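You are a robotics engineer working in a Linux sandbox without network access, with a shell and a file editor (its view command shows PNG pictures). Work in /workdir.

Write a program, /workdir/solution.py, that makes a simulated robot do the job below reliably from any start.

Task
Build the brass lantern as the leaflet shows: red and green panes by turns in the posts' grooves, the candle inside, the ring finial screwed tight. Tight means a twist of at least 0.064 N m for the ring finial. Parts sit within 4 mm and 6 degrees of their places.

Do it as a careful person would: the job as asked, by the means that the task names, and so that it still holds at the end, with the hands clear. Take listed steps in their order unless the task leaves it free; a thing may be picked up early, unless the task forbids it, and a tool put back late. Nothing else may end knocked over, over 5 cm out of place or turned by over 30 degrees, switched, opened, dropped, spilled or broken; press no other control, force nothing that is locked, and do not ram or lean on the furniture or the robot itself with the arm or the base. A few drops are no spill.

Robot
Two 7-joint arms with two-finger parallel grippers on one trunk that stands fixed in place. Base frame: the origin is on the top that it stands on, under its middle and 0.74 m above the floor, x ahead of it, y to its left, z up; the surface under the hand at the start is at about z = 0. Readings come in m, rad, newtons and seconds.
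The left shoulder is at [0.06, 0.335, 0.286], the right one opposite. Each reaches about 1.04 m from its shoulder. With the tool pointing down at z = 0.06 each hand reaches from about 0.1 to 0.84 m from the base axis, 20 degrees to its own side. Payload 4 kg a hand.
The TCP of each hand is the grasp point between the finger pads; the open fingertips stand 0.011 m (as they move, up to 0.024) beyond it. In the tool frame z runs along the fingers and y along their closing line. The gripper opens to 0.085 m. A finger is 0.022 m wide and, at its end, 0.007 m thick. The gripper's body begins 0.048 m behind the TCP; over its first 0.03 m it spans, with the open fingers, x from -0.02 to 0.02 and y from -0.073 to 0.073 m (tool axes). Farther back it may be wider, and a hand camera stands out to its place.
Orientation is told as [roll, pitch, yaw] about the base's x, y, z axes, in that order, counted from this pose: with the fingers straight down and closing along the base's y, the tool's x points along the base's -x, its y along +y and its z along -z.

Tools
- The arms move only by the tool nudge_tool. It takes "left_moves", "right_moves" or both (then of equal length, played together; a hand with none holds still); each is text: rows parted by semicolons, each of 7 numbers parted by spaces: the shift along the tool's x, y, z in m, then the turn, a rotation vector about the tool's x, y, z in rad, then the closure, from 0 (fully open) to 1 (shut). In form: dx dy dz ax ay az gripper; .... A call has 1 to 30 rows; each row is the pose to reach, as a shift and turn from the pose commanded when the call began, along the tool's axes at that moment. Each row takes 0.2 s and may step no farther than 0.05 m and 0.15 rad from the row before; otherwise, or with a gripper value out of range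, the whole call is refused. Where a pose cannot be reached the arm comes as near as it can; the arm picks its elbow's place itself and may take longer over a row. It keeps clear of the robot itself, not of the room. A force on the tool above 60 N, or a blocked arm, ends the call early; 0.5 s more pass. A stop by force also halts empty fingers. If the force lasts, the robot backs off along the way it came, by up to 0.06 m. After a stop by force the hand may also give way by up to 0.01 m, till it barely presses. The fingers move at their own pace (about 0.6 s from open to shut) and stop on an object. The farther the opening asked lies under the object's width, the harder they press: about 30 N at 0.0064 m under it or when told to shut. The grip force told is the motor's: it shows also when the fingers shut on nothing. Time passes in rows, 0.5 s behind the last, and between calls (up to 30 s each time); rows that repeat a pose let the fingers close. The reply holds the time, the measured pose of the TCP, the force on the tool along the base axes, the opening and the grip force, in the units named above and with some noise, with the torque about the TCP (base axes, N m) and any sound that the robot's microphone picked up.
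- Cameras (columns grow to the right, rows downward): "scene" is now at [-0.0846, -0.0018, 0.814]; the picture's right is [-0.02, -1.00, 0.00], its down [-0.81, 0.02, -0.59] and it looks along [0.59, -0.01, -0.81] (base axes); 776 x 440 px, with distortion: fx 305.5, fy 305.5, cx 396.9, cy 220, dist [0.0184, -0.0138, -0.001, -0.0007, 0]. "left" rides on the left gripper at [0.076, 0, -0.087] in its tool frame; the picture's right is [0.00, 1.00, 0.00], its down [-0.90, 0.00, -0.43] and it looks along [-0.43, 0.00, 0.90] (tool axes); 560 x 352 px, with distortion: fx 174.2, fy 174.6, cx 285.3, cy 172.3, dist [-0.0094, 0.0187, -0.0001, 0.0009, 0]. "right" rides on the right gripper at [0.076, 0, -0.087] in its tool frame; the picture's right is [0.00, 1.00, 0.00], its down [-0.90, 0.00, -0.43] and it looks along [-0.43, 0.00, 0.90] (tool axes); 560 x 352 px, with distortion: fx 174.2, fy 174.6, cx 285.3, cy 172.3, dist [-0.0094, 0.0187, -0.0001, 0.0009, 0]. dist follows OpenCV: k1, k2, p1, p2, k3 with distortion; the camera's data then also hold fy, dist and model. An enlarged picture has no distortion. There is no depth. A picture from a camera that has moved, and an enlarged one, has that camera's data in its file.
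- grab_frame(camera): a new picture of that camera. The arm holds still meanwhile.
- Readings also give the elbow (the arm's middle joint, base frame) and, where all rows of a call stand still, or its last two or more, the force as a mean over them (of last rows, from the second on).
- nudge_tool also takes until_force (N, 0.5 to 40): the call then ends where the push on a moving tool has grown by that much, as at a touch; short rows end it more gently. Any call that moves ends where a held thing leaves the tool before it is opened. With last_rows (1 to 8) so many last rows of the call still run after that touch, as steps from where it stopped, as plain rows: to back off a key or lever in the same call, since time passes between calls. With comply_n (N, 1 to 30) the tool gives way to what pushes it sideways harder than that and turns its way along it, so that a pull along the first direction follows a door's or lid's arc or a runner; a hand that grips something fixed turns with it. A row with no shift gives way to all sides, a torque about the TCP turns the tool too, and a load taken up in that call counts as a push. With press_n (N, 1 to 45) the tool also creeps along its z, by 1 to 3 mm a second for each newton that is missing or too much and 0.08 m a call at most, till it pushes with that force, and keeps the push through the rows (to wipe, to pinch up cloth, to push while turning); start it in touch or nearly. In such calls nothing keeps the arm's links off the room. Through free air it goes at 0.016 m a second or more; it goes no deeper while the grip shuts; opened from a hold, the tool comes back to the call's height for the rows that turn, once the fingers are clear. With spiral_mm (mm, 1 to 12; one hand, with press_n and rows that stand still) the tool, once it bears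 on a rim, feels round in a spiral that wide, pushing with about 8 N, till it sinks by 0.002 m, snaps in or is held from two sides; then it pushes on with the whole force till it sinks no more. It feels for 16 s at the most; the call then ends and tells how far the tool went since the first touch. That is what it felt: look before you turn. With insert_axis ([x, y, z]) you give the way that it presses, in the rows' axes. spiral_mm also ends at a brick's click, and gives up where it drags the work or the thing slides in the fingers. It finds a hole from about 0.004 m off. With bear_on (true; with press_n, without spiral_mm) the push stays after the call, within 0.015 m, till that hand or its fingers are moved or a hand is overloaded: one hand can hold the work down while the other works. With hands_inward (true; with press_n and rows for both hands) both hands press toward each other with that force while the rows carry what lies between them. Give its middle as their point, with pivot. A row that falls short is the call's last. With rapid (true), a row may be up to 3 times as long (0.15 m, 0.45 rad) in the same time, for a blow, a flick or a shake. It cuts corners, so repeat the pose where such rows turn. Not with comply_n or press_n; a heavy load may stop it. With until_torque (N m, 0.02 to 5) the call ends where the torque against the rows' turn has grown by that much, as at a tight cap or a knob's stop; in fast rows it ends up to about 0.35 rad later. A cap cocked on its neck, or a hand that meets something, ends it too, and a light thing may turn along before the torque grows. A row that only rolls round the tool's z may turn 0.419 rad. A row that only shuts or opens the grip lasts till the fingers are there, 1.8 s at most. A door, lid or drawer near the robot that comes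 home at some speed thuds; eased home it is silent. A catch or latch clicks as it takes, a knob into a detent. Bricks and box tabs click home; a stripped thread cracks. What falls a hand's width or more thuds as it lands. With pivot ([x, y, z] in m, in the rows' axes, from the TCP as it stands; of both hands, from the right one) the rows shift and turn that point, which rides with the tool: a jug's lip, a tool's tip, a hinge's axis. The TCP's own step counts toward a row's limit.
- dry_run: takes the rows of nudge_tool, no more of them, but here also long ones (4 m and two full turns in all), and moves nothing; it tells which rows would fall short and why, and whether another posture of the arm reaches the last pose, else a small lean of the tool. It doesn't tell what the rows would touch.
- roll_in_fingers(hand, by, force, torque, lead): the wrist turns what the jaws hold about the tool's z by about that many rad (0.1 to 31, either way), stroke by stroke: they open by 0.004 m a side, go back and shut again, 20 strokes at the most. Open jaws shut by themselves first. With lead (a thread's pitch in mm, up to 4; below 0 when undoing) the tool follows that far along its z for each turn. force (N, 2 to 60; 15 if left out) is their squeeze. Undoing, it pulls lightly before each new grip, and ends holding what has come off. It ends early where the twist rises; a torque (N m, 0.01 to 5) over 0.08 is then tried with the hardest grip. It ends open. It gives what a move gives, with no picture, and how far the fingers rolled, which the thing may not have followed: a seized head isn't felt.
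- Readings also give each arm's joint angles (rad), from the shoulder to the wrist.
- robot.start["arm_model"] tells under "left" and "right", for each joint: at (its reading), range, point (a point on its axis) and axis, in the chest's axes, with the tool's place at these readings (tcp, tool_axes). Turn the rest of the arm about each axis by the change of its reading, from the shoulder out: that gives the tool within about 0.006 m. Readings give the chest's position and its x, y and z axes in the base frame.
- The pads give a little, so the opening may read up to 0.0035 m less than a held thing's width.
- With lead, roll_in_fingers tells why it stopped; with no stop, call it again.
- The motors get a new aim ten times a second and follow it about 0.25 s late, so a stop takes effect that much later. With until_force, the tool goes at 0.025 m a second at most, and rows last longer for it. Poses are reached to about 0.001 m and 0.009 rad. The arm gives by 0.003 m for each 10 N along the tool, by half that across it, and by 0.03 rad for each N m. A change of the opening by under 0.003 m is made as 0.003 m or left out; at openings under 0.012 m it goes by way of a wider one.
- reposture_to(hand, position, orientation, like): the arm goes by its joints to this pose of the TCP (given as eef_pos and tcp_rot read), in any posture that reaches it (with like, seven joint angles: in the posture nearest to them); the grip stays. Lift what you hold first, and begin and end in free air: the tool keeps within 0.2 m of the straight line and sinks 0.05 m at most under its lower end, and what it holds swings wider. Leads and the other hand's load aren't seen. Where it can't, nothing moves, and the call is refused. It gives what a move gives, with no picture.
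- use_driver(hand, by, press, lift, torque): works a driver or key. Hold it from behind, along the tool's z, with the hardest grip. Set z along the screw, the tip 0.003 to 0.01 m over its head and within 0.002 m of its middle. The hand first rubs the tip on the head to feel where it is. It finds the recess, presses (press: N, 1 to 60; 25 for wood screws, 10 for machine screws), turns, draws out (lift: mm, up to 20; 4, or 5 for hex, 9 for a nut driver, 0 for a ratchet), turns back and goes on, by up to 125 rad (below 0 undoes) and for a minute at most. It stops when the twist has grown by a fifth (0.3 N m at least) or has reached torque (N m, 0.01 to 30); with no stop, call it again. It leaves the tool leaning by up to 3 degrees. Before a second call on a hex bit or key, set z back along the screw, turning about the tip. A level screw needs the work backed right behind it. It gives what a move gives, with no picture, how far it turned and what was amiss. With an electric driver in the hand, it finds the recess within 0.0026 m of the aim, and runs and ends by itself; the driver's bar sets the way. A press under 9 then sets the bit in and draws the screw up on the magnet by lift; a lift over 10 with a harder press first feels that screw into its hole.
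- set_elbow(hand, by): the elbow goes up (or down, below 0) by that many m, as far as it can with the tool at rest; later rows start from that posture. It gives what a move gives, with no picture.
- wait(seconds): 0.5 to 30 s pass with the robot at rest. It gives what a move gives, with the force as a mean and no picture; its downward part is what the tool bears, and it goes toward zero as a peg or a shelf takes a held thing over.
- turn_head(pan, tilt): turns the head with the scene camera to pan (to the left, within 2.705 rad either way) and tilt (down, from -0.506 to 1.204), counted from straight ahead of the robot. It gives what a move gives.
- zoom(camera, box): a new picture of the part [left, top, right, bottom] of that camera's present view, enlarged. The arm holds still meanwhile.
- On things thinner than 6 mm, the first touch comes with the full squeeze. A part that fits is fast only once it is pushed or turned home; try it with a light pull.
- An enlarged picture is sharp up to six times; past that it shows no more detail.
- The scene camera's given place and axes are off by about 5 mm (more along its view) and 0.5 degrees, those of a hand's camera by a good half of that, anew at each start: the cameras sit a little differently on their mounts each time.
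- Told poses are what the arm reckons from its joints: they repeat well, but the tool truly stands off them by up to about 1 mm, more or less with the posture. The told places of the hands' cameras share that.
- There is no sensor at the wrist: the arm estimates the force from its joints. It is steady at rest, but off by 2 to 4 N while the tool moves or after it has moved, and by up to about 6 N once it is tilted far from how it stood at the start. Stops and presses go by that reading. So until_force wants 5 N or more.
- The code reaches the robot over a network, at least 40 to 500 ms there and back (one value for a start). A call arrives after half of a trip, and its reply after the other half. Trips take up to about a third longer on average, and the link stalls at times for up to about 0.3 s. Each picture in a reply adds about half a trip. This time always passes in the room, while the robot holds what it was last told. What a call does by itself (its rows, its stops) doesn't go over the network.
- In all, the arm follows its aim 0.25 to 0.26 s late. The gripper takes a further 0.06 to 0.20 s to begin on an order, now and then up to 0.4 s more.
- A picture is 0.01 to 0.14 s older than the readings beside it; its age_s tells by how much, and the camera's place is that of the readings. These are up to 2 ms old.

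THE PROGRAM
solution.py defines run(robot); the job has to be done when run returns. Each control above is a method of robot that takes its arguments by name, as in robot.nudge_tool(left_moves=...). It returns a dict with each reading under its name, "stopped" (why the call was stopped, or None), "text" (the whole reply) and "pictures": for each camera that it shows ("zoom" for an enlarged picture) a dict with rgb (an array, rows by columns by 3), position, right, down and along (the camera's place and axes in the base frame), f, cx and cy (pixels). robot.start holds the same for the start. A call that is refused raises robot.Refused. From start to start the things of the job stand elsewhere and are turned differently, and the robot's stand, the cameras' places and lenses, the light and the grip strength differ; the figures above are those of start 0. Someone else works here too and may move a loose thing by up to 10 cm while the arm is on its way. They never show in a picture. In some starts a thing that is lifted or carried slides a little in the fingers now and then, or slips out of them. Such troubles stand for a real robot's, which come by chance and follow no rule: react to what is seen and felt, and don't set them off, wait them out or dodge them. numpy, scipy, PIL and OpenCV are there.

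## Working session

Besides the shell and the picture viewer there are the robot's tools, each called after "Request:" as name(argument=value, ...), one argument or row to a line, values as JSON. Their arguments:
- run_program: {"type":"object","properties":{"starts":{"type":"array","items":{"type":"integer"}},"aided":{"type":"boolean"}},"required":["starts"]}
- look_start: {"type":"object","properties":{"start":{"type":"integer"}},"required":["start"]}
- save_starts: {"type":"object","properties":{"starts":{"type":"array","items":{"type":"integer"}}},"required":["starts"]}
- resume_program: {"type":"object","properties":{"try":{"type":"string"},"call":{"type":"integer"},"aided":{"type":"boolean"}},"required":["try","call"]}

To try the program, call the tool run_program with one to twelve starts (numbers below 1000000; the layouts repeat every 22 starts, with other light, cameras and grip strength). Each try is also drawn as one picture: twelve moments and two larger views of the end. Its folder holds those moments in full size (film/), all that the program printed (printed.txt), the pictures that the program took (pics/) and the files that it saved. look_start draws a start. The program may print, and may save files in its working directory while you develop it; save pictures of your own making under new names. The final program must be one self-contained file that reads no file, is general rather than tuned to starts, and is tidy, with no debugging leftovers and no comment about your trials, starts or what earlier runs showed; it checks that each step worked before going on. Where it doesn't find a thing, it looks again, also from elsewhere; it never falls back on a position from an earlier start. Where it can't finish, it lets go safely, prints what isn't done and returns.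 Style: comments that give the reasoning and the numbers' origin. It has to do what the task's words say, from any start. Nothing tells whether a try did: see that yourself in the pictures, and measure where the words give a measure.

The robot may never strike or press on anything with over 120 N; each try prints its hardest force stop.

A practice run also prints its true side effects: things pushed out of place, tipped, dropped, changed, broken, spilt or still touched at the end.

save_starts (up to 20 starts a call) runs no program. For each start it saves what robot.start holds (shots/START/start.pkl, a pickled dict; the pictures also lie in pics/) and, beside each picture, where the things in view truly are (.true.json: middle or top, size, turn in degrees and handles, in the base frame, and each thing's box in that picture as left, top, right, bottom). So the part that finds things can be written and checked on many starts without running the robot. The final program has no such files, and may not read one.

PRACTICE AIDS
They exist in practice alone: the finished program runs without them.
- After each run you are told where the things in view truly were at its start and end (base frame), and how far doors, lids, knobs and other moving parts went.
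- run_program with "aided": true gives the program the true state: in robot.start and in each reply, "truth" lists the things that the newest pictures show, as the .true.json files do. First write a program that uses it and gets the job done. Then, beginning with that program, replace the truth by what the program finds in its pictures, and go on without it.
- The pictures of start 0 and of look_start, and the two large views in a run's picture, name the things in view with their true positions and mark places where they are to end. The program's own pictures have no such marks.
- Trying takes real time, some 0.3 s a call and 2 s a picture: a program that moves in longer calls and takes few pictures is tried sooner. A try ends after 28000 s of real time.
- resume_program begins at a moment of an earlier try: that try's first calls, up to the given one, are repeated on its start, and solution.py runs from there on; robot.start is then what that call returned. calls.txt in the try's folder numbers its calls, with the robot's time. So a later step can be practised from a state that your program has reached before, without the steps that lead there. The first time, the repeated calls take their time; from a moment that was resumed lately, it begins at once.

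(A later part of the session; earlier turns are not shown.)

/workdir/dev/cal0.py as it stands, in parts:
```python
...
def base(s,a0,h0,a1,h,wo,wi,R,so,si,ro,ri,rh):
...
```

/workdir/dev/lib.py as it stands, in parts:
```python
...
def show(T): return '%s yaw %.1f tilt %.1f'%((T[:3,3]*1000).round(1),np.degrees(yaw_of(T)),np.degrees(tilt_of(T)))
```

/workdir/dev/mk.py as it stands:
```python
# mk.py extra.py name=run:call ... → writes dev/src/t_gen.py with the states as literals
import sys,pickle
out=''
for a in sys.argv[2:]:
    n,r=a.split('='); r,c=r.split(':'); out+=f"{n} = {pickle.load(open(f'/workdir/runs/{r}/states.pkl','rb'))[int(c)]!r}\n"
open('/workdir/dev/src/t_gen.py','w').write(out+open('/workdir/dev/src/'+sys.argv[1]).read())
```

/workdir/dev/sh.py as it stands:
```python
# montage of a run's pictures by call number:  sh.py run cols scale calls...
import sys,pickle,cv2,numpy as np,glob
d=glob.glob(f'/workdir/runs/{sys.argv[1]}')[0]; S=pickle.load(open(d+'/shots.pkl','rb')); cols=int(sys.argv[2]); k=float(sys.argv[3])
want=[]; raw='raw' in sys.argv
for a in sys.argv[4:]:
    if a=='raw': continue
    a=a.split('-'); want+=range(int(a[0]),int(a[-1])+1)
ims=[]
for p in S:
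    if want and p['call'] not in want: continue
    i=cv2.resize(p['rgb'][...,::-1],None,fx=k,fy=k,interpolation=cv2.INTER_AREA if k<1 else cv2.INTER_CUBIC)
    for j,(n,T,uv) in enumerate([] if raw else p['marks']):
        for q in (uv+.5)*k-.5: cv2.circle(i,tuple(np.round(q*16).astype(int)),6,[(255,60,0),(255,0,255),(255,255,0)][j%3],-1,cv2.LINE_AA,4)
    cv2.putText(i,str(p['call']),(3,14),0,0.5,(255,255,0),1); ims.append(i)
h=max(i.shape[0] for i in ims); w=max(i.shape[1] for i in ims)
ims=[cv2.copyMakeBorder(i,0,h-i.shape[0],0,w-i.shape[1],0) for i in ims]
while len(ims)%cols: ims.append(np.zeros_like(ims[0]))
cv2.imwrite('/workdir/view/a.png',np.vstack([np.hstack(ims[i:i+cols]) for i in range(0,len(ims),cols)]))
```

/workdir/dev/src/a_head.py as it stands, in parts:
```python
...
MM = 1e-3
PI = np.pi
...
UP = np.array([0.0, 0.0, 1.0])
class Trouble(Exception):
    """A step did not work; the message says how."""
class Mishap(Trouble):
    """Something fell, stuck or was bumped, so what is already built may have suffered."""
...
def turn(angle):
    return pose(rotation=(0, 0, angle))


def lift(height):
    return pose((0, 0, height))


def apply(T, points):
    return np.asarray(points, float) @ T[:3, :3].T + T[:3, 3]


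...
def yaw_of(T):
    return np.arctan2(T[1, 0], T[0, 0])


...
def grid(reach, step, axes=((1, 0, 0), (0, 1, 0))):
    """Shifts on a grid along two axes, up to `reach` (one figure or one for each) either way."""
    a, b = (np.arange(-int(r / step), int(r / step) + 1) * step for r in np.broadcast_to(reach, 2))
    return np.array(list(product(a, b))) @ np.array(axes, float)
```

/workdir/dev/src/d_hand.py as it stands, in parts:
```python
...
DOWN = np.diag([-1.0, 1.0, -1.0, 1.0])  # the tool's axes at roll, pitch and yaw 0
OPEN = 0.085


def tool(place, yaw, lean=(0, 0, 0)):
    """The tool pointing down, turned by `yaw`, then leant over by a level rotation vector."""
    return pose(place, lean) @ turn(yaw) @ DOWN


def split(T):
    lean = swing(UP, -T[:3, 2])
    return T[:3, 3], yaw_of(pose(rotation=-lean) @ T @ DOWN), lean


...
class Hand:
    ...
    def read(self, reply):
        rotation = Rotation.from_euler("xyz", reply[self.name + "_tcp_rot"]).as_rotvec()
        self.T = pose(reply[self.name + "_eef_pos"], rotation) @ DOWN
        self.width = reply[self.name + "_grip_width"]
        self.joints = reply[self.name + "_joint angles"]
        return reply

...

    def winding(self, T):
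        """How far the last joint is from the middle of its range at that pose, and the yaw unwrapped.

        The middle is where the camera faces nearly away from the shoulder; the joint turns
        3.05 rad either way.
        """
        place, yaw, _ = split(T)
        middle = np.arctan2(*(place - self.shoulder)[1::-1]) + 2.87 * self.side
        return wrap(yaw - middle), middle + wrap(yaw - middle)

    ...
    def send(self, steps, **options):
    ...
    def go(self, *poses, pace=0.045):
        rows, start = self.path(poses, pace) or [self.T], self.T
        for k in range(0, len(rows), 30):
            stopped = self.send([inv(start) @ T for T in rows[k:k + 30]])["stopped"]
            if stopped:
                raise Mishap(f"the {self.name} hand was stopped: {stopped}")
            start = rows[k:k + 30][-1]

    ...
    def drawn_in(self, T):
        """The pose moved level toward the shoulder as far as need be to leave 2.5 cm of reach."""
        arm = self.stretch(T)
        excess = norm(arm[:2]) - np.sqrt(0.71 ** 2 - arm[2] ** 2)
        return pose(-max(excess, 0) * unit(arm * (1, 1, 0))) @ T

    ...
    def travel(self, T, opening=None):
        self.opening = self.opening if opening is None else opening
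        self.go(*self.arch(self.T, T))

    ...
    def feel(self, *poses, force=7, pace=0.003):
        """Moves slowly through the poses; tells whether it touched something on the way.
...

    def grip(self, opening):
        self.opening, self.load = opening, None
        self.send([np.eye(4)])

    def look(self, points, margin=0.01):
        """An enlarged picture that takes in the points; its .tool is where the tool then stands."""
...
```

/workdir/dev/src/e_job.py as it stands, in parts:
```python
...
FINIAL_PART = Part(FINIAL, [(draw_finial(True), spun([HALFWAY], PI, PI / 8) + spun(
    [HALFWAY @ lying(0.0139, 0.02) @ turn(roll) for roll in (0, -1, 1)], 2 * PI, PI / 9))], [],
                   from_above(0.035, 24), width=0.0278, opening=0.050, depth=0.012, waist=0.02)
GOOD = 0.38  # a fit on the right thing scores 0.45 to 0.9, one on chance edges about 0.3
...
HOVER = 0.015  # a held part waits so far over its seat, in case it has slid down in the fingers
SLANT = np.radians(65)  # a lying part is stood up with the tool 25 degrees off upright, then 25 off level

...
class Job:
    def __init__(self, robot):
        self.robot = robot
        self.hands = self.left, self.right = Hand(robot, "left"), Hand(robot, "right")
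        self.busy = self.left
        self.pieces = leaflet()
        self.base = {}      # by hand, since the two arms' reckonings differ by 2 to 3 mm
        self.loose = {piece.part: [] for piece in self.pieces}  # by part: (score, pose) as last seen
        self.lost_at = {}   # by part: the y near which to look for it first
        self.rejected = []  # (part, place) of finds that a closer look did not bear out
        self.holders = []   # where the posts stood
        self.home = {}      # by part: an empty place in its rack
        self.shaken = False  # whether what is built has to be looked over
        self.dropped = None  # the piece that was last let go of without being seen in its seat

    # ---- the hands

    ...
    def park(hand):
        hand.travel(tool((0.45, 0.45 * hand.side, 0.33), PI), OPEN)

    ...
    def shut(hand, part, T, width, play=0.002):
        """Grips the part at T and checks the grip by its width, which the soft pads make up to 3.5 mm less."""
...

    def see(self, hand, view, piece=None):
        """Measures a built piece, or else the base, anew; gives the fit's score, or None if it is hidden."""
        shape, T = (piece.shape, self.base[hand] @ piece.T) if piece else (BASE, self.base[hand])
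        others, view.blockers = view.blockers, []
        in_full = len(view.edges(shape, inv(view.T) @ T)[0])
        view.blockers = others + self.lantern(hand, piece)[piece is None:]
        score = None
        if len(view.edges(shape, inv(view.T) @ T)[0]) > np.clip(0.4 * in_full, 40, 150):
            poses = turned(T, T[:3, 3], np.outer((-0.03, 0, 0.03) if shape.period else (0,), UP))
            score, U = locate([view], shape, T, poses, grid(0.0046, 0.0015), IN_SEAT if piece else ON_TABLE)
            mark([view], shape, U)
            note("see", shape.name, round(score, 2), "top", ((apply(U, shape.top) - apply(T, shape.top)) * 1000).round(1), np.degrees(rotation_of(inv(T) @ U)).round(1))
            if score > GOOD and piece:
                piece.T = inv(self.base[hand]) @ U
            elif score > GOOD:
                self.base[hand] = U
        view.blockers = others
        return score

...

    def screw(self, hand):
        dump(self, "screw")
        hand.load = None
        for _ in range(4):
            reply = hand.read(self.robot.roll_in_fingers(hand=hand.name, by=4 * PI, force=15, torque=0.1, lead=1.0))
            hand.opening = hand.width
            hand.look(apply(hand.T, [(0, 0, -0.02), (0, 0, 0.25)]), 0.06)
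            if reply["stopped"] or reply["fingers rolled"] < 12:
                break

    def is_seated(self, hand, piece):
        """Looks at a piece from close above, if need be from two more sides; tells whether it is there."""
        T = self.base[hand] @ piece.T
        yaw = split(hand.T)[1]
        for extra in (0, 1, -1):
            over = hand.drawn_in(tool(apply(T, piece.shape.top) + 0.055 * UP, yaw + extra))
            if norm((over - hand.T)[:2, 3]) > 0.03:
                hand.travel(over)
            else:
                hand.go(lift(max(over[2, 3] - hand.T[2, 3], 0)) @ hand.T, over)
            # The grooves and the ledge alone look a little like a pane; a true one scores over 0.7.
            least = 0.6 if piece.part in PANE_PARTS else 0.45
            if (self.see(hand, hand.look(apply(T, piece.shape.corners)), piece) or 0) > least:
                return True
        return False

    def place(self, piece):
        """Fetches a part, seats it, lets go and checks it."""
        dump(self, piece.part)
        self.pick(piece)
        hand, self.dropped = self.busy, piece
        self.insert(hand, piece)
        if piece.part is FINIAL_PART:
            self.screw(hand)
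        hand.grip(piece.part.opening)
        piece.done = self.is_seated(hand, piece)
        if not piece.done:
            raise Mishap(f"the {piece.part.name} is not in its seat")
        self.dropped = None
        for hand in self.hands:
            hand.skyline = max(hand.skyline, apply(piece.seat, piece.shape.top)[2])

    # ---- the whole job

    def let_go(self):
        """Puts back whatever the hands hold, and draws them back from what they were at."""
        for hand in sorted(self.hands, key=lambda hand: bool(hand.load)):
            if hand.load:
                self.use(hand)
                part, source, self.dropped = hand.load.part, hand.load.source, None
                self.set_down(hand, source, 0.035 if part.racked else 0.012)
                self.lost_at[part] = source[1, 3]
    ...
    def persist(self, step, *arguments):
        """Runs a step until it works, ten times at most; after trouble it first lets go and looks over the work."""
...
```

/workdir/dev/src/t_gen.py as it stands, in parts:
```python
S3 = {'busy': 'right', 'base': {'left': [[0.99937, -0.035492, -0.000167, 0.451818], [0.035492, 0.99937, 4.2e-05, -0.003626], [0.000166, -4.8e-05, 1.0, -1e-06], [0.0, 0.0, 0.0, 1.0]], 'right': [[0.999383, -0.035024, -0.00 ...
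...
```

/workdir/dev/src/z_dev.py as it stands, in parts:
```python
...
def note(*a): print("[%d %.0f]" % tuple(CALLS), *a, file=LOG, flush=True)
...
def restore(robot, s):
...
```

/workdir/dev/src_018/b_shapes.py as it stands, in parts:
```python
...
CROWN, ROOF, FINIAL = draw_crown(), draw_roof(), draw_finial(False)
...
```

```bash
cd /workdir && cat dev/t_scr.py; cat dev/lib.py | head -40; grep -n "def locate" -A14 dev/src/c_vision.py; grep -n "def refine" -A12 dev/src/c_vision.py; grep -n "def alike" -A12 dev/src/*.py | head -20
```

```text
exec(open('/workdir/dev/lib.py').read())
exec(open('/workdir/dev/src/d_hand.py').read())
exec(open('/workdir/dev/src/e_job.py').read())
def views(run,calls):
    S=pickle.load(open(f'/workdir/runs/{run}/shots.pkl','rb')); out=[]
    for p in S:
        if p['call'] in calls:
            v=View(p,p['fix']); v.tool=p['tool']; v.call=p['call']; v.blockers=[(draw_fingers(round(p['width']/MM)),v.tool)]; v.marks=p['marks']; out.append(v)
    return out
if __name__=='__main__':
  ims=[]
  for run,st,calls in (('018_start3',324,(322,326,328,330,332)),('018_start6',350,(348,352,354,356,358))):
    base=np.array(pickle.load(open(f'/workdir/runs/{run}/states.pkl','rb'))[st]['base']['right'])
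    for v in views(run,calls):
        r=[];it=[]
        for shape,z in ((CROWN,.12),(ROOF,.134),(draw_finial(True),.211)):
            T=base@lift(z); fin=shape.name=='finial'
            poses=turned(T,T[:3,3],np.outer(np.arange(0,PI,.1) if fin else np.arange(-.4,.41,.03),UP))
            if fin: poses=[lift(h)@U for U in poses for h in (-.003,0,.003)]
            s,U=locate([v],shape,T,poses,grid(0.005,0.0015),(0.003,0.003,0.004 if fin else 0.0005,0.01,0.01,5))
            D=inv(base)@U; r.append('%s %.2f %s'%(shape.name,s,show(D))); it.append((shape,U))
        print(v.call,' | '.join(r)); ims.append(overlay(v,it,2)[150:600,330:780])
  save(ims,5,k=0.6)
import pickle,time,sys,glob,os
for _f in ('a_head','b_shapes','c_vision'): exec(compile(open(f'/workdir/dev/src/{_f}.py').read(),_f,'exec'))
np.set_printoptions(precision=4,suppress=True,linewidth=200)
def overlay(view,items,k=1,im=None):
    im=cv2.resize(view.rgb,None,fx=k,fy=k,interpolation=cv2.INTER_CUBIC)
    for shape,T in items:
        idx,P,n=view.edges(shape,inv(view.T)@T)
        for p in (view.pixels(P)+0.5)*k-0.5: cv2.circle(im,tuple(np.round(p*16).astype(int)),8,(0,60,255),-1,cv2.LINE_AA,4)
    return im
def save(ims,cols=1,f='/workdir/view/a.png',k=1):
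    ims=[cv2.resize(i,None,fx=k,fy=k,interpolation=cv2.INTER_AREA) for i in ims]
    h=max(i.shape[0] for i in ims); w=max(i.shape[1] for i in ims)
    ims=[cv2.copyMakeBorder(i,0,h-i.shape[0],0,w-i.shape[1],0) for i in ims]
    while len(ims)%cols: ims.append(np.zeros_like(ims[0]))
    cv2.imwrite(f,np.vstack([np.hstack(ims[i:i+cols]) for i in range(0,len(ims),cols)])[...,::-1])
def ray(v,u,w): return unit(v.T[:3,:3]@np.r_[(np.array([u,w])-v.centre)/v.f,1])
def onz(v,u,w,z):
    d=ray(v,u,w); return v.T[:3,3]+d*(z-v.T[2,3])/d[2]
def tri(obs):
    A=np.zeros((3,3)); b=np.zeros(3)
    for c,u,v in obs:
        d=ray(c,u,v); M=np.eye(3)-np.outer(d,d); A+=M; b+=M@c.T[:3,3]
    return np.linalg.solve(A,b)
def show(T): return '%s yaw %.1f tilt %.1f'%((T[:3,3]*1000).round(1),np.degrees(yaw_of(T)),np.degrees(tilt_of(T)))
237:def locate(views, shape, T, poses, shifts, sigma, frame=None):
238-    """Searches close pictures round T to 1.5 mm, fits the best few finds and gives the best one."""
239-    fits = [refine(views, shape, T, sigma, frame=frame, start=alike(shape, find, T))
240-            for _, find in search(views, shape, poses, shifts, 0.0015)]
241-    return max(fits, key=lambda f: f[0])
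242-
224:def refine(views, shape, T, sigma, widths=(1, 0.7, 0.5, 0.4, 0.3), frame=None, start=None):
225-    """Fits a pose near T; sigma holds three shifts and three turns, along and about the frame's axes."""
226-    frame = pose(T[:3, 3]) if frame is None else frame
227-    inner = inv(frame) @ T
228-    cameras = {view: inv(view.T) @ frame for view in views}
229-    x = None
230-    if start is not None:
231-        moved = inv(frame) @ start @ inv(inner)
232-        x = np.r_[moved[:3, 3], rotation_of(moved)]
233-    x, score = fit(views, shape, lambda x, view: cameras[view] @ pose(x[:3], x[3:]) @ inner, sigma, widths, x)
234-    return score, frame @ pose(x[:3], x[3:]) @ inner
235-
236-
dev/src/c_vision.py:165:def alike(shape, T, like):
dev/src/c_vision.py-166-    """Of the poses that leave the shape where T has it, the one turned most like `like`."""
dev/src/c_vision.py-167-    between = inv(T) @ like
dev/src/c_vision.py-168-    angle = np.arctan2(between[1, 0] - between[0, 1], between[0, 0] + between[1, 1])
dev/src/c_vision.py-169-    return T @ turn(angle - wrap(angle, shape.period) if shape.period else angle)
dev/src/c_vision.py-170-
dev/src/c_vision.py-171-
dev/src/c_vision.py-172-def mismatch(shape, A, B):
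dev/src/c_vision.py-173-    """How far the farthest corner of the shape moves between two poses."""
dev/src/c_vision.py-174-    return norm(apply(alike(shape, A, B), shape.corners) - apply(B, shape.corners), axis=1).max()
dev/src/c_vision.py-175-
dev/src/c_vision.py-176-
dev/src/c_vision.py-177-def fit(views, shape, model, sigma, widths, x=None):
```

```bash
cd /workdir && python3 dev/sh.py '021_start3' 3 0.6 4 24 36 39 41
```

```text
(no output)
```

View /workdir/view/a.png

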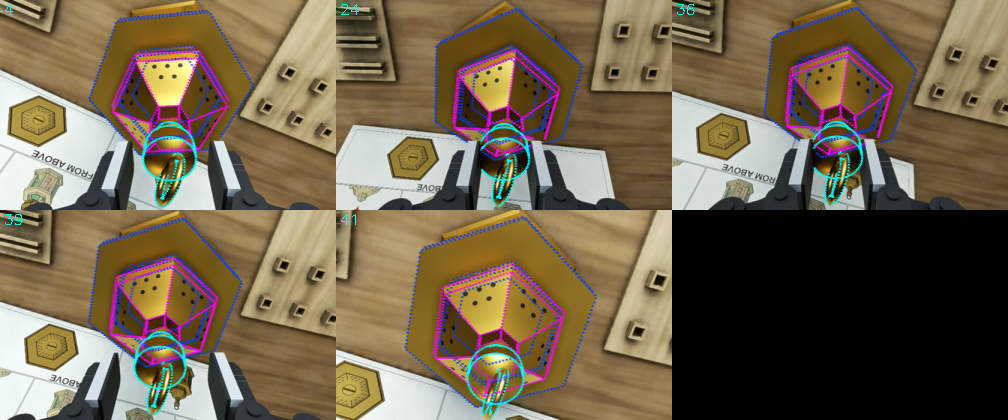

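```bash
cd /workdir && python3 dev/t_scr.py; for s in 3 6 1 17; do grep 'roll_' runs/018_start$s/log.txt | cut -c1-220; echo; done
```

```text
322 crown 0.34 [  1.3  -0.9 119.8] yaw 0.3 tilt 0.1 | roof 0.48 [  0.9  -1.3 134.5] yaw -0.2 tilt 0.1 | finial 0.28 [ -5.7  -4.9 216.1] yaw 51.5 tilt 0.4
326 crown 0.41 [  1.7  -0.7 119.9] yaw -1.0 tilt 0.2 | roof 0.54 [  1.3  -0.5 134.2] yaw -3.3 tilt 0.3 | finial 0.59 [  2.1  -0.5 212.4] yaw 81.9 tilt 0.2
328 crown 0.40 [  0.2  -0.4 119.9] yaw -2.7 tilt 0.2 | roof 0.55 [ -0.2  -0.2 134.2] yaw -5.1 tilt 0.2 | finial 0.62 [  0.6  -0.  210.3] yaw 82.7 tilt 0.2
330 crown 0.41 [  0.6  -0.1 119.9] yaw -3.1 tilt 0.2 | roof 0.54 [  0.2   0.1 134.3] yaw -5.3 tilt 0.2 | finial 0.60 [  0.9   0.2 208.6] yaw 84.5 tilt 0.1
332 crown 0.33 [  1.5   1.1 119.9] yaw -8.6 tilt 0.2 | roof 0.41 [  0.9   0.9 134.3] yaw -9.4 tilt 0.1 | finial 0.62 [  0.9   0.5 208. ] yaw 67.5 tilt 0.2
348 crown 0.26 [  0.8  -0.4 119.9] yaw -0.1 tilt 0.3 | roof 0.45 [  0.3  -0.5 134.7] yaw -0.1 tilt 0.2 | finial 0.17 [ -2.8  -4.  216. ] yaw -53.5 tilt 0.2
352 crown 0.31 [ -0.3  -0.8 119.9] yaw -2.0 tilt 0.2 | roof 0.41 [ -0.4  -0.9 134.3] yaw -4.2 tilt 0.1 | finial 0.55 [ -0.5  -1.1 212.5] yaw -82.2 tilt 0.2
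354 crown 0.30 [ -1.   -2.  119.9] yaw -1.6 tilt 0.2 | roof 0.42 [ -0.9  -2.  134.3] yaw -3.7 tilt 0.2 | finial 0.56 [ -1.4  -2.5 209.8] yaw -68.4 tilt 0.4
356 crown 0.30 [  1.8  -0.5 119.9] yaw -5.5 tilt 0.2 | roof 0.37 [  1.8  -0.5 134.2] yaw -7.3 tilt 0.1 | finial 0.49 [  1.8  -1.  207.9] yaw -60.7 tilt 0.3
358 crown 0.33 [  1.9  -0.8 119.9] yaw -7.3 tilt 0.0 | roof 0.40 [  2.1  -0.4 134.2] yaw -7.2 tilt 0.1 | finial 0.52 [  2.   -1.  208.1] yaw 92.4 tilt 0.2
[325 594]    . roll_ r [ 0.4543 -0.0015  0.2522] F [-1.0, 0.8, 0.4] w 0.0411 q7 -2.712  {'fingers rolled': 12.566, 'strokes': 5}
[327 654]    . roll_ r [ 0.4513 -0.0013  0.2505] F [-2.1, 0.6, -0.3] w 0.0411 q7 -2.716  {'fingers rolled': 12.566, 'strokes': 5}
[329 714]    . roll_ r [ 0.4512 -0.0019  0.2502] F [-1.5, 1.4, -0.7] w 0.0415 q7 -2.717  {'fingers rolled': 12.566, 'strokes': 5}
[331 734]    . roll_ r [ 0.452  -0.0018  0.2502] F [-1.9, 0.6, 0.0] w 0.0415 q7 -0.14 the twist at the wrist rose to the torque asked for {'fingers rolled': 0.035, 'strokes': 2}

[351 676]    . roll_ r [0.5758 0.0703 0.2493] F [-0.7, -1.8, 0.1] w 0.0416 q7 0.059  {'fingers rolled': 12.566, 'strokes': 6}
[353 734]    . roll_ r [0.5757 0.0699 0.2489] F [-0.6, 0.8, 1.3] w 0.0416 q7 0.058  {'fingers rolled': 12.566, 'strokes': 6}
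[355 794]    . roll_ r [0.5766 0.0706 0.2497] F [0.0, -2.6, -1.3] w 0.0416 q7 0.056  {'fingers rolled': 12.566, 'strokes': 6}
[357 807]    . roll_ r [0.5767 0.0705 0.2498] F [0.1, -0.6, -0.1] w 0.0416 q7 -0.14 the twist at the wrist rose to the torque asked for {'fingers rolled': 0.035, 'strokes': 2}
```

```bash
cd /workdir && cat dev/src/b_shapes.py | sed -n 1,276p
```

```text
# ------------------------------------------------------------------------------------ shapes

def ring(radius, z, corners=16):
    a = np.arange(corners) * 2 * PI / corners
    return np.column_stack([radius * np.cos(a), radius * np.sin(a), np.full(corners, z)])


def hexagon(apothem, z):
    return ring(apothem / np.cos(PI / 6), z, 6)


def rectangle(half_x, half_y, z, x=0.0):
    return np.array([[x + half_x, half_y, z], [x - half_x, half_y, z],
                     [x - half_x, -half_y, z], [x + half_x, -half_y, z]], float)


def level(outline, z):
    return np.column_stack([outline, np.full(len(outline), z)])


class Shape:
    """Points along a thing's edges, and convex solids that tell which of them are hidden.

    It is drawn in mm. An edge point with a bulge lies on the axis of a round surface of that
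    radius and stands for the surface's outline, wherever that is seen from.
    """

    def __init__(self, name="", colour="brass", step=2.0, period=2 * PI):
        self.name, self.colour, self.step = name, colour, step
        self.period = period  # the least turn about z that leaves it alike; 0 for round things
        self.points, self.tangents = np.zeros((0, 3)), np.zeros((0, 3))
        self.bulges, self.solids, self.corners = np.zeros(0), [], np.zeros((0, 3))

    def add(self, points, tangents, bulge=0.0):
        self.points = np.vstack([self.points, points * MM])
        self.tangents = np.vstack([self.tangents, unit(np.broadcast_to(tangents, points.shape))])
        self.bulges = np.r_[self.bulges, np.full(len(points), bulge * MM)]

    def lines(self, starts, ends, bulge=0.0, step=None):
        for a, b in zip(np.array(starts, float), np.array(ends, float)):
            n = max(1, round(norm(b - a) / (step or self.step)))
            self.add(a + np.outer(np.arange(n) + 0.5, b - a) / n, b - a, bulge)

    def loops(self, *outlines, step=None):
        for outline in outlines:
            self.lines(outline, np.roll(outline, -1, 0), step=step)

    def circle(self, radius, z):
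        points = ring(radius, z, round(2 * PI * radius / self.step))
        self.add(points, np.cross(UP, points))

    def barrel(self, radius, bottom, top):
        for side in (-radius, radius):
            self.lines([(0, 0, bottom)], [(0, 0, top)], side)

    def solid(self, outlines, hole=None):
        def faces(rings):
            return np.unique(ConvexHull(np.vstack(rings) * MM).equations.round(7), axis=0)
        self.solids.append((faces(outlines), faces(hole) if hole else None))
        self.corners = np.vstack([self.corners, np.vstack(outlines) * MM])

    @property
    def middle(self):
        return (self.corners.min(0) + self.corners.max(0)) / 2

    @property
    def top(self):
        return UP * self.corners[:, 2].max()

    def outline(self, eye):
        """The edge points as they lie for an eye at that place."""
        if not self.bulges.any():
            return self.points
        side = np.cross(self.tangents, eye - self.points)
        distance = norm(side, axis=1, keepdims=True) + 1e-9
        side, bulges = side / distance, self.bulges[:, None]
        k = np.clip(bulges / distance, -0.99, 0.99)
        return self.points + bulges * (side * np.sqrt(1 - k * k) + np.cross(side, self.tangents) * k)

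    def hides(self, points, eye):
        """Which of the points have one of the solids between them and the eye."""
        length = norm(eye - points, axis=1)
        rays = (eye - points) / length[:, None]

        def span(faces, grow):
            slope = rays @ faces[:, :3].T
            slope[np.abs(slope) < 1e-9] = 1e-9
            t = (grow - points @ faces[:, :3].T - faces[:, 3]) / slope
            return (np.where(slope < 0, t, 0).max(1, initial=0),
                    np.minimum(np.where(slope > 0, t, np.inf).min(1), length))

        hidden = np.zeros(len(points), bool)
        for faces, hole in self.solids:
            # Solids shrink by 0.1 mm so as not to hide their own edges.
            enter, leave = span(faces, -1e-4)
            hit = leave > enter
            if hole is not None and hit.any():
                hole_enter, hole_leave = span(hole, 1e-4)
                hit &= (hole_enter > enter) | (hole_leave < leave)
            hidden |= hit
        return hidden

    def clearance(self, points):
        """About how near the nearest of the points comes to the solids; below 0 inside one."""
        return min((points @ faces[:, :3].T + faces[:, 3]).max(1).min() for faces, _ in self.solids)


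# The parts' sizes were measured in close pictures, to about 0.3 mm. Each stands on its origin.

def draw_base():
    s = Shape("base", period=SIXTH)
    s.loops(hexagon(71.15, 7.6), hexagon(67.05, 12))
    s.solid([hexagon(71.15, 2), hexagon(71.15, 7.6), hexagon(67.05, 12)])
    s.solid([hexagon(57.95, 12), hexagon(57.95, 25.8)], [hexagon(49.45, 0), hexagon(49.45, 40)])
    for k in range(6):
        corner, side = turn(k * SIXTH), turn((k + 0.5) * SIXTH)
        mouth, outside = ([apply(corner, rectangle(half, half, z, 62)) for z in heights]
                          for half, heights in ((5.6, (0, 26, 40)), (8.17, (12, 26))))
        s.loops(mouth[1])
        s.lines(outside[1][[1, 3, 3]], outside[1][[0, 2, 0]])
        s.solid(outside, mouth)
        for apothem in (57.95, 49.45):
            s.lines(apply(side, [(apothem, -20, 26)]), apply(side, [(apothem, 20, 26)]))
    s.circle(18.95, 20)
    s.circle(16.6, 20)
    s.solid([ring(18.95, 12), ring(18.95, 20)], [ring(16.9, 0), ring(16.9, 40)])
    return s


def draw_cup():
    s = Shape("cup", step=1.5, period=0)
    s.circle(15, 28.3)
    s.circle(12.1, 28.3)
    s.circle(15, 0.5)
    s.barrel(15, 1, 28)
    s.solid([ring(15, 0), ring(15, 28.3)])
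    return s


def draw_candle():
    s = Shape("candle", "wax", step=1.5, period=0)
    s.circle(10.5, 61.5)
    s.circle(10.5, 0)
    s.barrel(10.5, 0, 61.5)
    s.solid([ring(10.5, 0), ring(10.5, 61.5)])
    for side in (-0.8, 0.8):  # the wick has many points, as it alone tells the top from the foot
        s.lines([(0, 0, 62.5)], [(0, 0, 67)], side, step=0.25)
    return s


def draw_post():
    """The flat back faces +x, the two grooves lie 60 degrees to either side of -x."""
    s = Shape("post")
    half = np.array([(6.45, 2.05), (1.5, 6.8), (-1.65, 12.2), (-2.55, 11.5), (0.55, 6.25),
                     (-5.75, 2.75), (-8.7, 8.0), (-9.6, 7.4), (-6.75, 2.2)])
    section = np.vstack([half, half[::-1] * (1, -1)])
    s.loops(level(section, 117), step=0.8)
    s.loops(level(section, 13), rectangle(4.5, 4.5, 1), step=1.5)
    s.lines(rectangle(4.5, 4.5, 1), rectangle(4.5, 4.5, 13))
    upright = section[[0, 2, 7, 10, 15, 17]]
    s.lines(level(upright, 13), level(upright, 117), step=5)
    for piece in ([0, 1, 4, 5, 8, 9, 12, 13, 16, 17], [1, 2, 3, 4], [5, 6, 7, 8],
                  [9, 10, 11, 12], [13, 14, 15, 16]):
        s.solid([level(section[piece], 13), level(section[piece], 117)])
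    s.solid([rectangle(4.5, 4.5, 0), rectangle(4.5, 4.5, 13)])
    return s


def draw_pane(colour, close):
    """It is 50 wide along x, 3 thick and 100 tall, with its corners cut by 2.

    Close over it the camera sees it edge on. Then only the short edges at its corners tell
    where it is along its width, so they get many points.
    """
    s = Shape(colour + " pane", colour, period=PI)
    plates = [rectangle(half, 1.5, z) for half, z in ((23, 0), (25, 2), (25, 98), (23, 100))]
    s.loops(plates[0], plates[3], step=1.5)
    for below, above in zip(plates, plates[1:]):
        s.lines(below, above, step=4)
    if close:
        for plate in (plates[1], plates[3]):
            ends = plate * (1, 0.6, 1)
            s.lines(ends[[0, 1]], ends[[3, 2]], step=0.06)
    s.solid(plates)
    return s


def draw_crown():
    s = Shape("crown", step=3, period=SIXTH)
    s.loops(hexagon(65.5, 0), hexagon(64.7, 14), hexagon(40, 14), hexagon(40, 27.3),
            hexagon(38, 27.3), hexagon(30, 14))
    s.solid([hexagon(65.5, 0), hexagon(64.7, 14)], [hexagon(30, -5), hexagon(30, 40)])
    s.solid([hexagon(40, 14), hexagon(40, 27.3)], [hexagon(38, -5), hexagon(38, 40)])
    return s


def draw_roof():
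    s = Shape("roof", period=SIXTH)
    slopes = [hexagon(41, 26), hexagon(38, 36), hexagon(12, 57.5)]
    knob = [hexagon(11.1, 57.5), hexagon(11.1, 74)]
    s.loops(*slopes, knob[1])
    s.lines(slopes[1], slopes[2])
    s.lines(*knob)
    s.solid([hexagon(41, 14)] + slopes)
    s.solid(knob)
    s.solid([hexagon(36, 0), hexagon(36, 14)])
    s.solid([ring(3, 74), ring(3, 86)])
    return s


def draw_finial(with_ring):
    """The ring helps to spot it; the body alone is round and simpler to measure."""
    s = Shape("finial", step=1, period=PI * with_ring)
    s.circle(8.9, 0)
    s.barrel(8.9, 0, 11)
    s.circle(13.9, 14)
    s.circle(13.9, 26)
    s.barrel(13.9, 14, 26)
    s.solid([ring(8.9, 0), ring(8.9, 11)])
    s.solid([ring(8.9, 11), ring(13.9, 14), ring(13.9, 26), ring(6, 32)])
    if with_ring:
        hoop = ring(1, 0, 48)[:, [2, 0, 1]]
        for side in (-1.85, 1.85):
            s.add(10.8 * hoop + (0, 0, 41), np.cross((1, 0, 0), hoop), side)
        s.solid([ring(12.6, x)[:, [2, 0, 1]] + (0, 0, 41) for x in (-0.1, 0.1)],
                [ring(9, x)[:, [2, 0, 1]] + (0, 0, 41) for x in (-1, 1)])
    return s


def draw_holder():
    """What a post leaves behind on the tray, from the post's origin."""
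    s = Shape("holder")
    s.solid([rectangle(8.5, 8.5, z) for z in (0, 13)])
    return s


def draw_top(name, colour, outline, period):
    """Only the top of a thing, for things whose sides are too faint to find them by."""
    s = Shape(name, colour, period=period)
    s.loops(outline)
    s.solid([outline, outline - UP])
    return s


def finger_reach(opening):
    """How far the fingertips stand beyond the TCP: 11 mm when open, 24 mm when shut."""
    return 0.024 - 0.013 * (opening / 0.085) ** 2


@cache
def draw_fingers(opening_mm):
    """In the tool's frame: the pads and the links behind them."""
    s = Shape()
    tip, inner = finger_reach(opening_mm * MM) / MM, opening_mm / 2
    for side in (-1, 1):
        s.solid([rectangle(11, 3.5, z) + (0, side * (inner + 3.5), 0) for z in (tip - 38, tip)])
        s.solid([rectangle(14, half, z) + (0, side * (inner + 4 + half), 0)
                 for half, z in ((4, tip - 30), (14, -48))])
    return s


def draw_wrist():
    """In the tool's frame: the gripper's body, the camera and the arm up to the wrist joint."""
    s = Shape()
    s.solid([rectangle(20, 73, z) for z in (-78, -48)])
    s.solid([ring(48, z) for z in (-350, -78)])
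    s.solid([rectangle(33, 28, z, 73) for z in (-125, -70)])
    return s


BASE, CUP, CANDLE, POST = draw_base(), draw_cup(), draw_candle(), draw_post()
CROWN, ROOF, FINIAL = draw_crown(), draw_roof(), draw_finial(False)
HOLDER, WRIST = draw_holder(), draw_wrist()
PANES = {colour: draw_pane(colour, True) for colour in ("red", "green")}
```

```bash
cd /workdir && python3 - <<'E'
s=open('dev/src/e_job.py').read()
a=s.index("    def screw(self, hand):"); b=s.index("    def is_seated(")
s=s[:a]+s[b:]
s=s.replace('''        if piece.part is FINIAL_PART:
            self.screw(hand)
        hand.grip(piece.part.opening)
''','''        if piece.part is FINIAL_PART:  # two of its six turns hold it fast
            hand.roll(2)
            piece.T = piece.T @ lift(4 * PITCH)
        hand.grip(piece.part.opening)
''')
s=s.replace('''    # ---- the whole job
''','''    # ---- screwing tight

    def straddle_finial(self, hand):
        """Brings the open fingers to both sides of the finial, on the base's axis."""
        aim = tool(apply(self.base[hand] @ self.pieces[-1].seat, 0.039 * UP), hand.easiest_yaw(self.base[hand]))
        if norm((aim - hand.T)[:2, 3]) > 0.01:
            hand.travel(hand.drawn_in(lift(0.05) @ aim), FINIAL_PART.opening)
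        hand.opening = FINIAL_PART.opening
        hand.go(lift(max(hand.T[2, 3] - aim[2, 3], 0)) @ aim)
        if hand.feel(aim, pace=0.005):
            raise Mishap("the fingers met something on their way to the finial")

    def see_top(self, hand):
        """Measures crown, roof and finial, which the screwing twists by up to 10 degrees."""
        view = hand.look(apply(self.base[hand] @ self.pieces[-3].seat, np.vstack([CROWN.corners, 0.145 * UP])), 0.003)
        for piece in self.pieces[-3:]:
            if (self.see(hand, view, piece, 0.2) or 0) < GOOD:
                raise Mishap(f"the {piece.part.name} is not in its seat")
        note("top", " | ".join(show(piece.T) for piece in self.pieces[-3:]))
        return [inv(piece.seat) @ piece.T for piece in self.pieces[-3:]]

    def tighten(self):
        """Runs the finial down its thread, then proves the twist in a slow turn with the hardest grip."""
        hand, finial = self.busy, self.pieces[-1]
        for _ in range(6):
            self.straddle_finial(hand)
            if not hand.roll(2):
                continue
            self.straddle_finial(hand)
            self.shut(hand, FINIAL_PART, self.base[hand] @ finial.seat, FINIAL_PART.width)
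            hand.load, finial.T = None, finial.seat
            # The posts give way by 8 degrees before they bear a twist.
            bears = hand.send([turn(angle) for angle in np.arange(1, 31) * 0.01], until_torque=TWIST)["stopped"]
            note("bears", bears)
            down = self.see_top(hand)[-1][2, 3] < 0.0015
            hand.grip(FINIAL_PART.opening)
            if bears and down:
                self.tight = True
                return
            if bears:  # it has jammed on the way, so it is backed off
                hand.roll(-1)
        raise Mishap("the finial does not get tight")

    def straighten(self):
        """Turns the twisted top back by the finial, which takes far less than would undo it."""
        hand = self.busy
        for _ in range(4):
            crown, roof, _ = self.see_top(hand)
            if all(abs(yaw_of(D)) < np.radians(3) and norm(D[:2, 3]) < 0.0022 for D in (crown, roof)):
                return
            self.straddle_finial(hand)
            hand.grip(0)
            crown, roof, _ = self.see_top(hand)
            # The roof has 2 degrees of play in the crown, and has to drag the crown along.
            hand.go(hand.T @ turn(yaw_of(roof) + np.clip(yaw_of(crown), -0.035, 0.035)))
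            self.see_top(hand)
            hand.grip(FINIAL_PART.opening)
        raise Trouble("the top does not stay straight")

    # ---- the whole job
''')
s=s.replace('''    def see(self, hand, view, piece=None):''','''    def see(self, hand, view, piece=None, twist=0.03):''')
s=s.replace('''np.outer((-0.03, 0, 0.03) if shape.period else (0,), UP))''','''grid((twist * bool(shape.period), 0), 0.029, (UP, UP)))''')
s=s.replace('''SLANT = np.radians(65)''','''TWIST = 0.15  # N m: the 0.064 asked for, and room for the 0.05 by which the wrist's reading strays
SLANT = np.radians(65)''')
s=s.replace('''        self.dropped = None  # the piece that was last let go of without being seen in its seat
''','''        self.dropped = None  # the piece that was last let go of without being seen in its seat
        self.tight = False
''')
open('dev/src/e_job.py','w').write(s)
s=open('dev/src/d_hand.py').read()
s=s.replace('''    def winding(self, T):
        """How far the last joint is from the middle of its range at that pose, and the yaw unwrapped.

        The middle is where the camera faces nearly away from the shoulder; the joint turns
        3.05 rad either way.
        """
        place, yaw, _ = split(T)
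        middle = np.arctan2(*(place - self.shoulder)[1::-1]) + 2.87 * self.side
''','''    def easiest_yaw(self, T):
        """The last joint is in the middle of its range where the camera faces nearly away from the shoulder."""
        return np.arctan2(*(T[:3, 3] - self.shoulder)[1::-1]) + 2.87 * self.side

    def winding(self, T):
        """How far the last joint is turned at that pose (it can go 3.05 rad either way), and the yaw unwrapped."""
        yaw, middle = split(T)[1], self.easiest_yaw(T)
''')
s=s.replace('''    def grip(self, opening):''','''    def roll(self, turns):
        """Screws what is between the fingers, and ends open and unwound; tells whether the twist rose."""
        self.load = None
        reply = self.read(self.robot.roll_in_fingers(hand=self.name, by=2 * PI * turns, force=15, torque=0.1,
                                                     lead=np.sign(turns) * PITCH / MM))
        self.opening = max(self.width, 0.042)
        self.send([turn(angle) for angle in np.linspace(0, self.joints[6], 10)])
        return bool(reply["stopped"])

    def grip(self, opening):''')
s=s.replace('''OPEN = 0.085
''','''OPEN = 0.085
PITCH = 0.001  # of the finial's thread
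''')
open('dev/src/d_hand.py','w').write(s)
E
cat > dev/src/t_a.py <<'E'
def run(robot):
    j = restore(robot, S3); h = j.right; h.opening = 0.042
    h.send([turn(a) for a in np.linspace(0, h.joints[6], 10)])
    j.pieces[-1].done = True; j.pieces[-1].T = j.pieces[-1].seat @ lift(0.001); h.skyline = 0.24
    j.persist(j.tighten); j.persist(j.straighten)
    h.go(lift(0.06) @ h.T); j.see_top(h); j.park(h)
E
python3 dev/mk.py t_a.py S3=018_start3:324 && dev/build.sh t_gen.py; python3 -c "
exec(open('/workdir/dev/lib.py').read())
print(grid((0.03,0),0.029,(UP,UP)), grid((0.2,0),0.029,(UP,UP))[:,2], grid((0,0),0.029,(UP,UP)))"
```

```text
[[ 0.     0.    -0.029]
 [ 0.     0.     0.   ]
 [ 0.     0.     0.029]] [-0.174 -0.145 -0.116 -0.087 -0.058 -0.029  0.     0.029  0.058  0.087  0.116  0.145  0.174] [[0. 0. 0.]]
```

Request:
resume_program(
  try="018_start3",
  call=329,
  aided=true,
)

```text
start 3: the program ran to its end; ended at 1177 s after 342 calls; force stops 0; side effects: none; picture: runs/022_start3/film.png
truly, at the start (base frame, m): lantern base middle [0.453, -0.001, 0.013], turned 2.0 degrees; grooved post middle [0.45, -0.26, 0.067], turned 0.0 degrees; grooved post middle [0.45, -0.207, 0.067], turned 0.0 degrees; grooved post middle [0.45, -0.154, 0.067], turned 0.0 degrees; grooved post middle [0.506, -0.26, 0.067], turned 0.0 degrees; grooved post middle [0.506, -0.207, 0.067], turned 0.0 degrees; grooved post middle [0.506, -0.154, 0.067], turned 0.0 degrees; red pane middle [0.62, 0.201, 0.058], turned 91.0 degrees; green pane middle [0.55, 0.201, 0.058], turned 91.0 degrees; red pane middle [0.585, 0.201, 0.058], turned 91.0 degrees; green pane middle [0.48, 0.2, 0.058], turned 91.0 degrees; red pane middle [0.445, 0.2, 0.058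], turned 91.0 degrees; green pane middle [0.515, 0.2, 0.058], turned 91.0 degrees; candle cup middle [0.677, -0.402, 0.014], turned -135.0 degrees; lantern candle middle [0.626, -0.302, 0.039], turned -27.0 degrees; lantern crown middle [0.591, 0.383, 0.021], turned 43.0 degrees
truly, at the end (base frame, m): lantern base middle [0.453, -0.002, 0.013], turned -1.0 degrees; grooved post middle [0.484, 0.049, 0.071], turned 58.0 degrees; grooved post middle [0.512, -0.003, 0.072], turned -3.0 degrees; grooved post middle [0.425, 0.05, 0.072], turned 121.0 degrees; grooved post middle [0.395, -0.001, 0.072], turned 179.0 degrees; grooved post middle [0.421, -0.051, 0.072], turned -122.0 degrees; red pane middle [0.409, 0.025, 0.076], turned 61.0 degrees; green pane middle [0.455, 0.051, 0.076], turned 179.0 degrees; red pane middle [0.5, 0.024, 0.076], turned 118.0 degrees; green pane middle [0.519, 0.197, 0.058], turned 90.0 degrees; lantern crown middle [0.454, 0.0, 0.134], turned -8.0 degrees; lantern dome middle [0.454, 0.0, 0.175], turned -71.0 degrees; ring finial middle [0.454, 0.001, 0.236], turned -22.0 degrees; lantern leaflet middle [0.231, 0.042, 0.133], turned 85.0 degrees; napkin middle [0.315, 0.538, 0.017], its own corners [[0.322, 0.506, 0.001], [0.235, 0.534, 0.001], [0.31, 0.463, 0.027], [0.434, 0.485, 0.002]], 25% lying open; post board middle [0.527, -0.26, 0.011], turned 91.0 degrees
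Trouble: the top does not stay straight.
Trouble: the top does not stay straight.
Trouble: the top does not stay straight.
Trouble: the top does not stay straight.
Trouble: the top does not stay straight.
Trouble: the top does not stay straight.
Trouble: the top does not stay straight.
Trouble: the top does not stay straight.
Trouble: the top does not stay straight.
Trouble: the top does not stay straight.
uble("the same step failed ten times")
<run_path>.Trouble: the same step failed ten times
```

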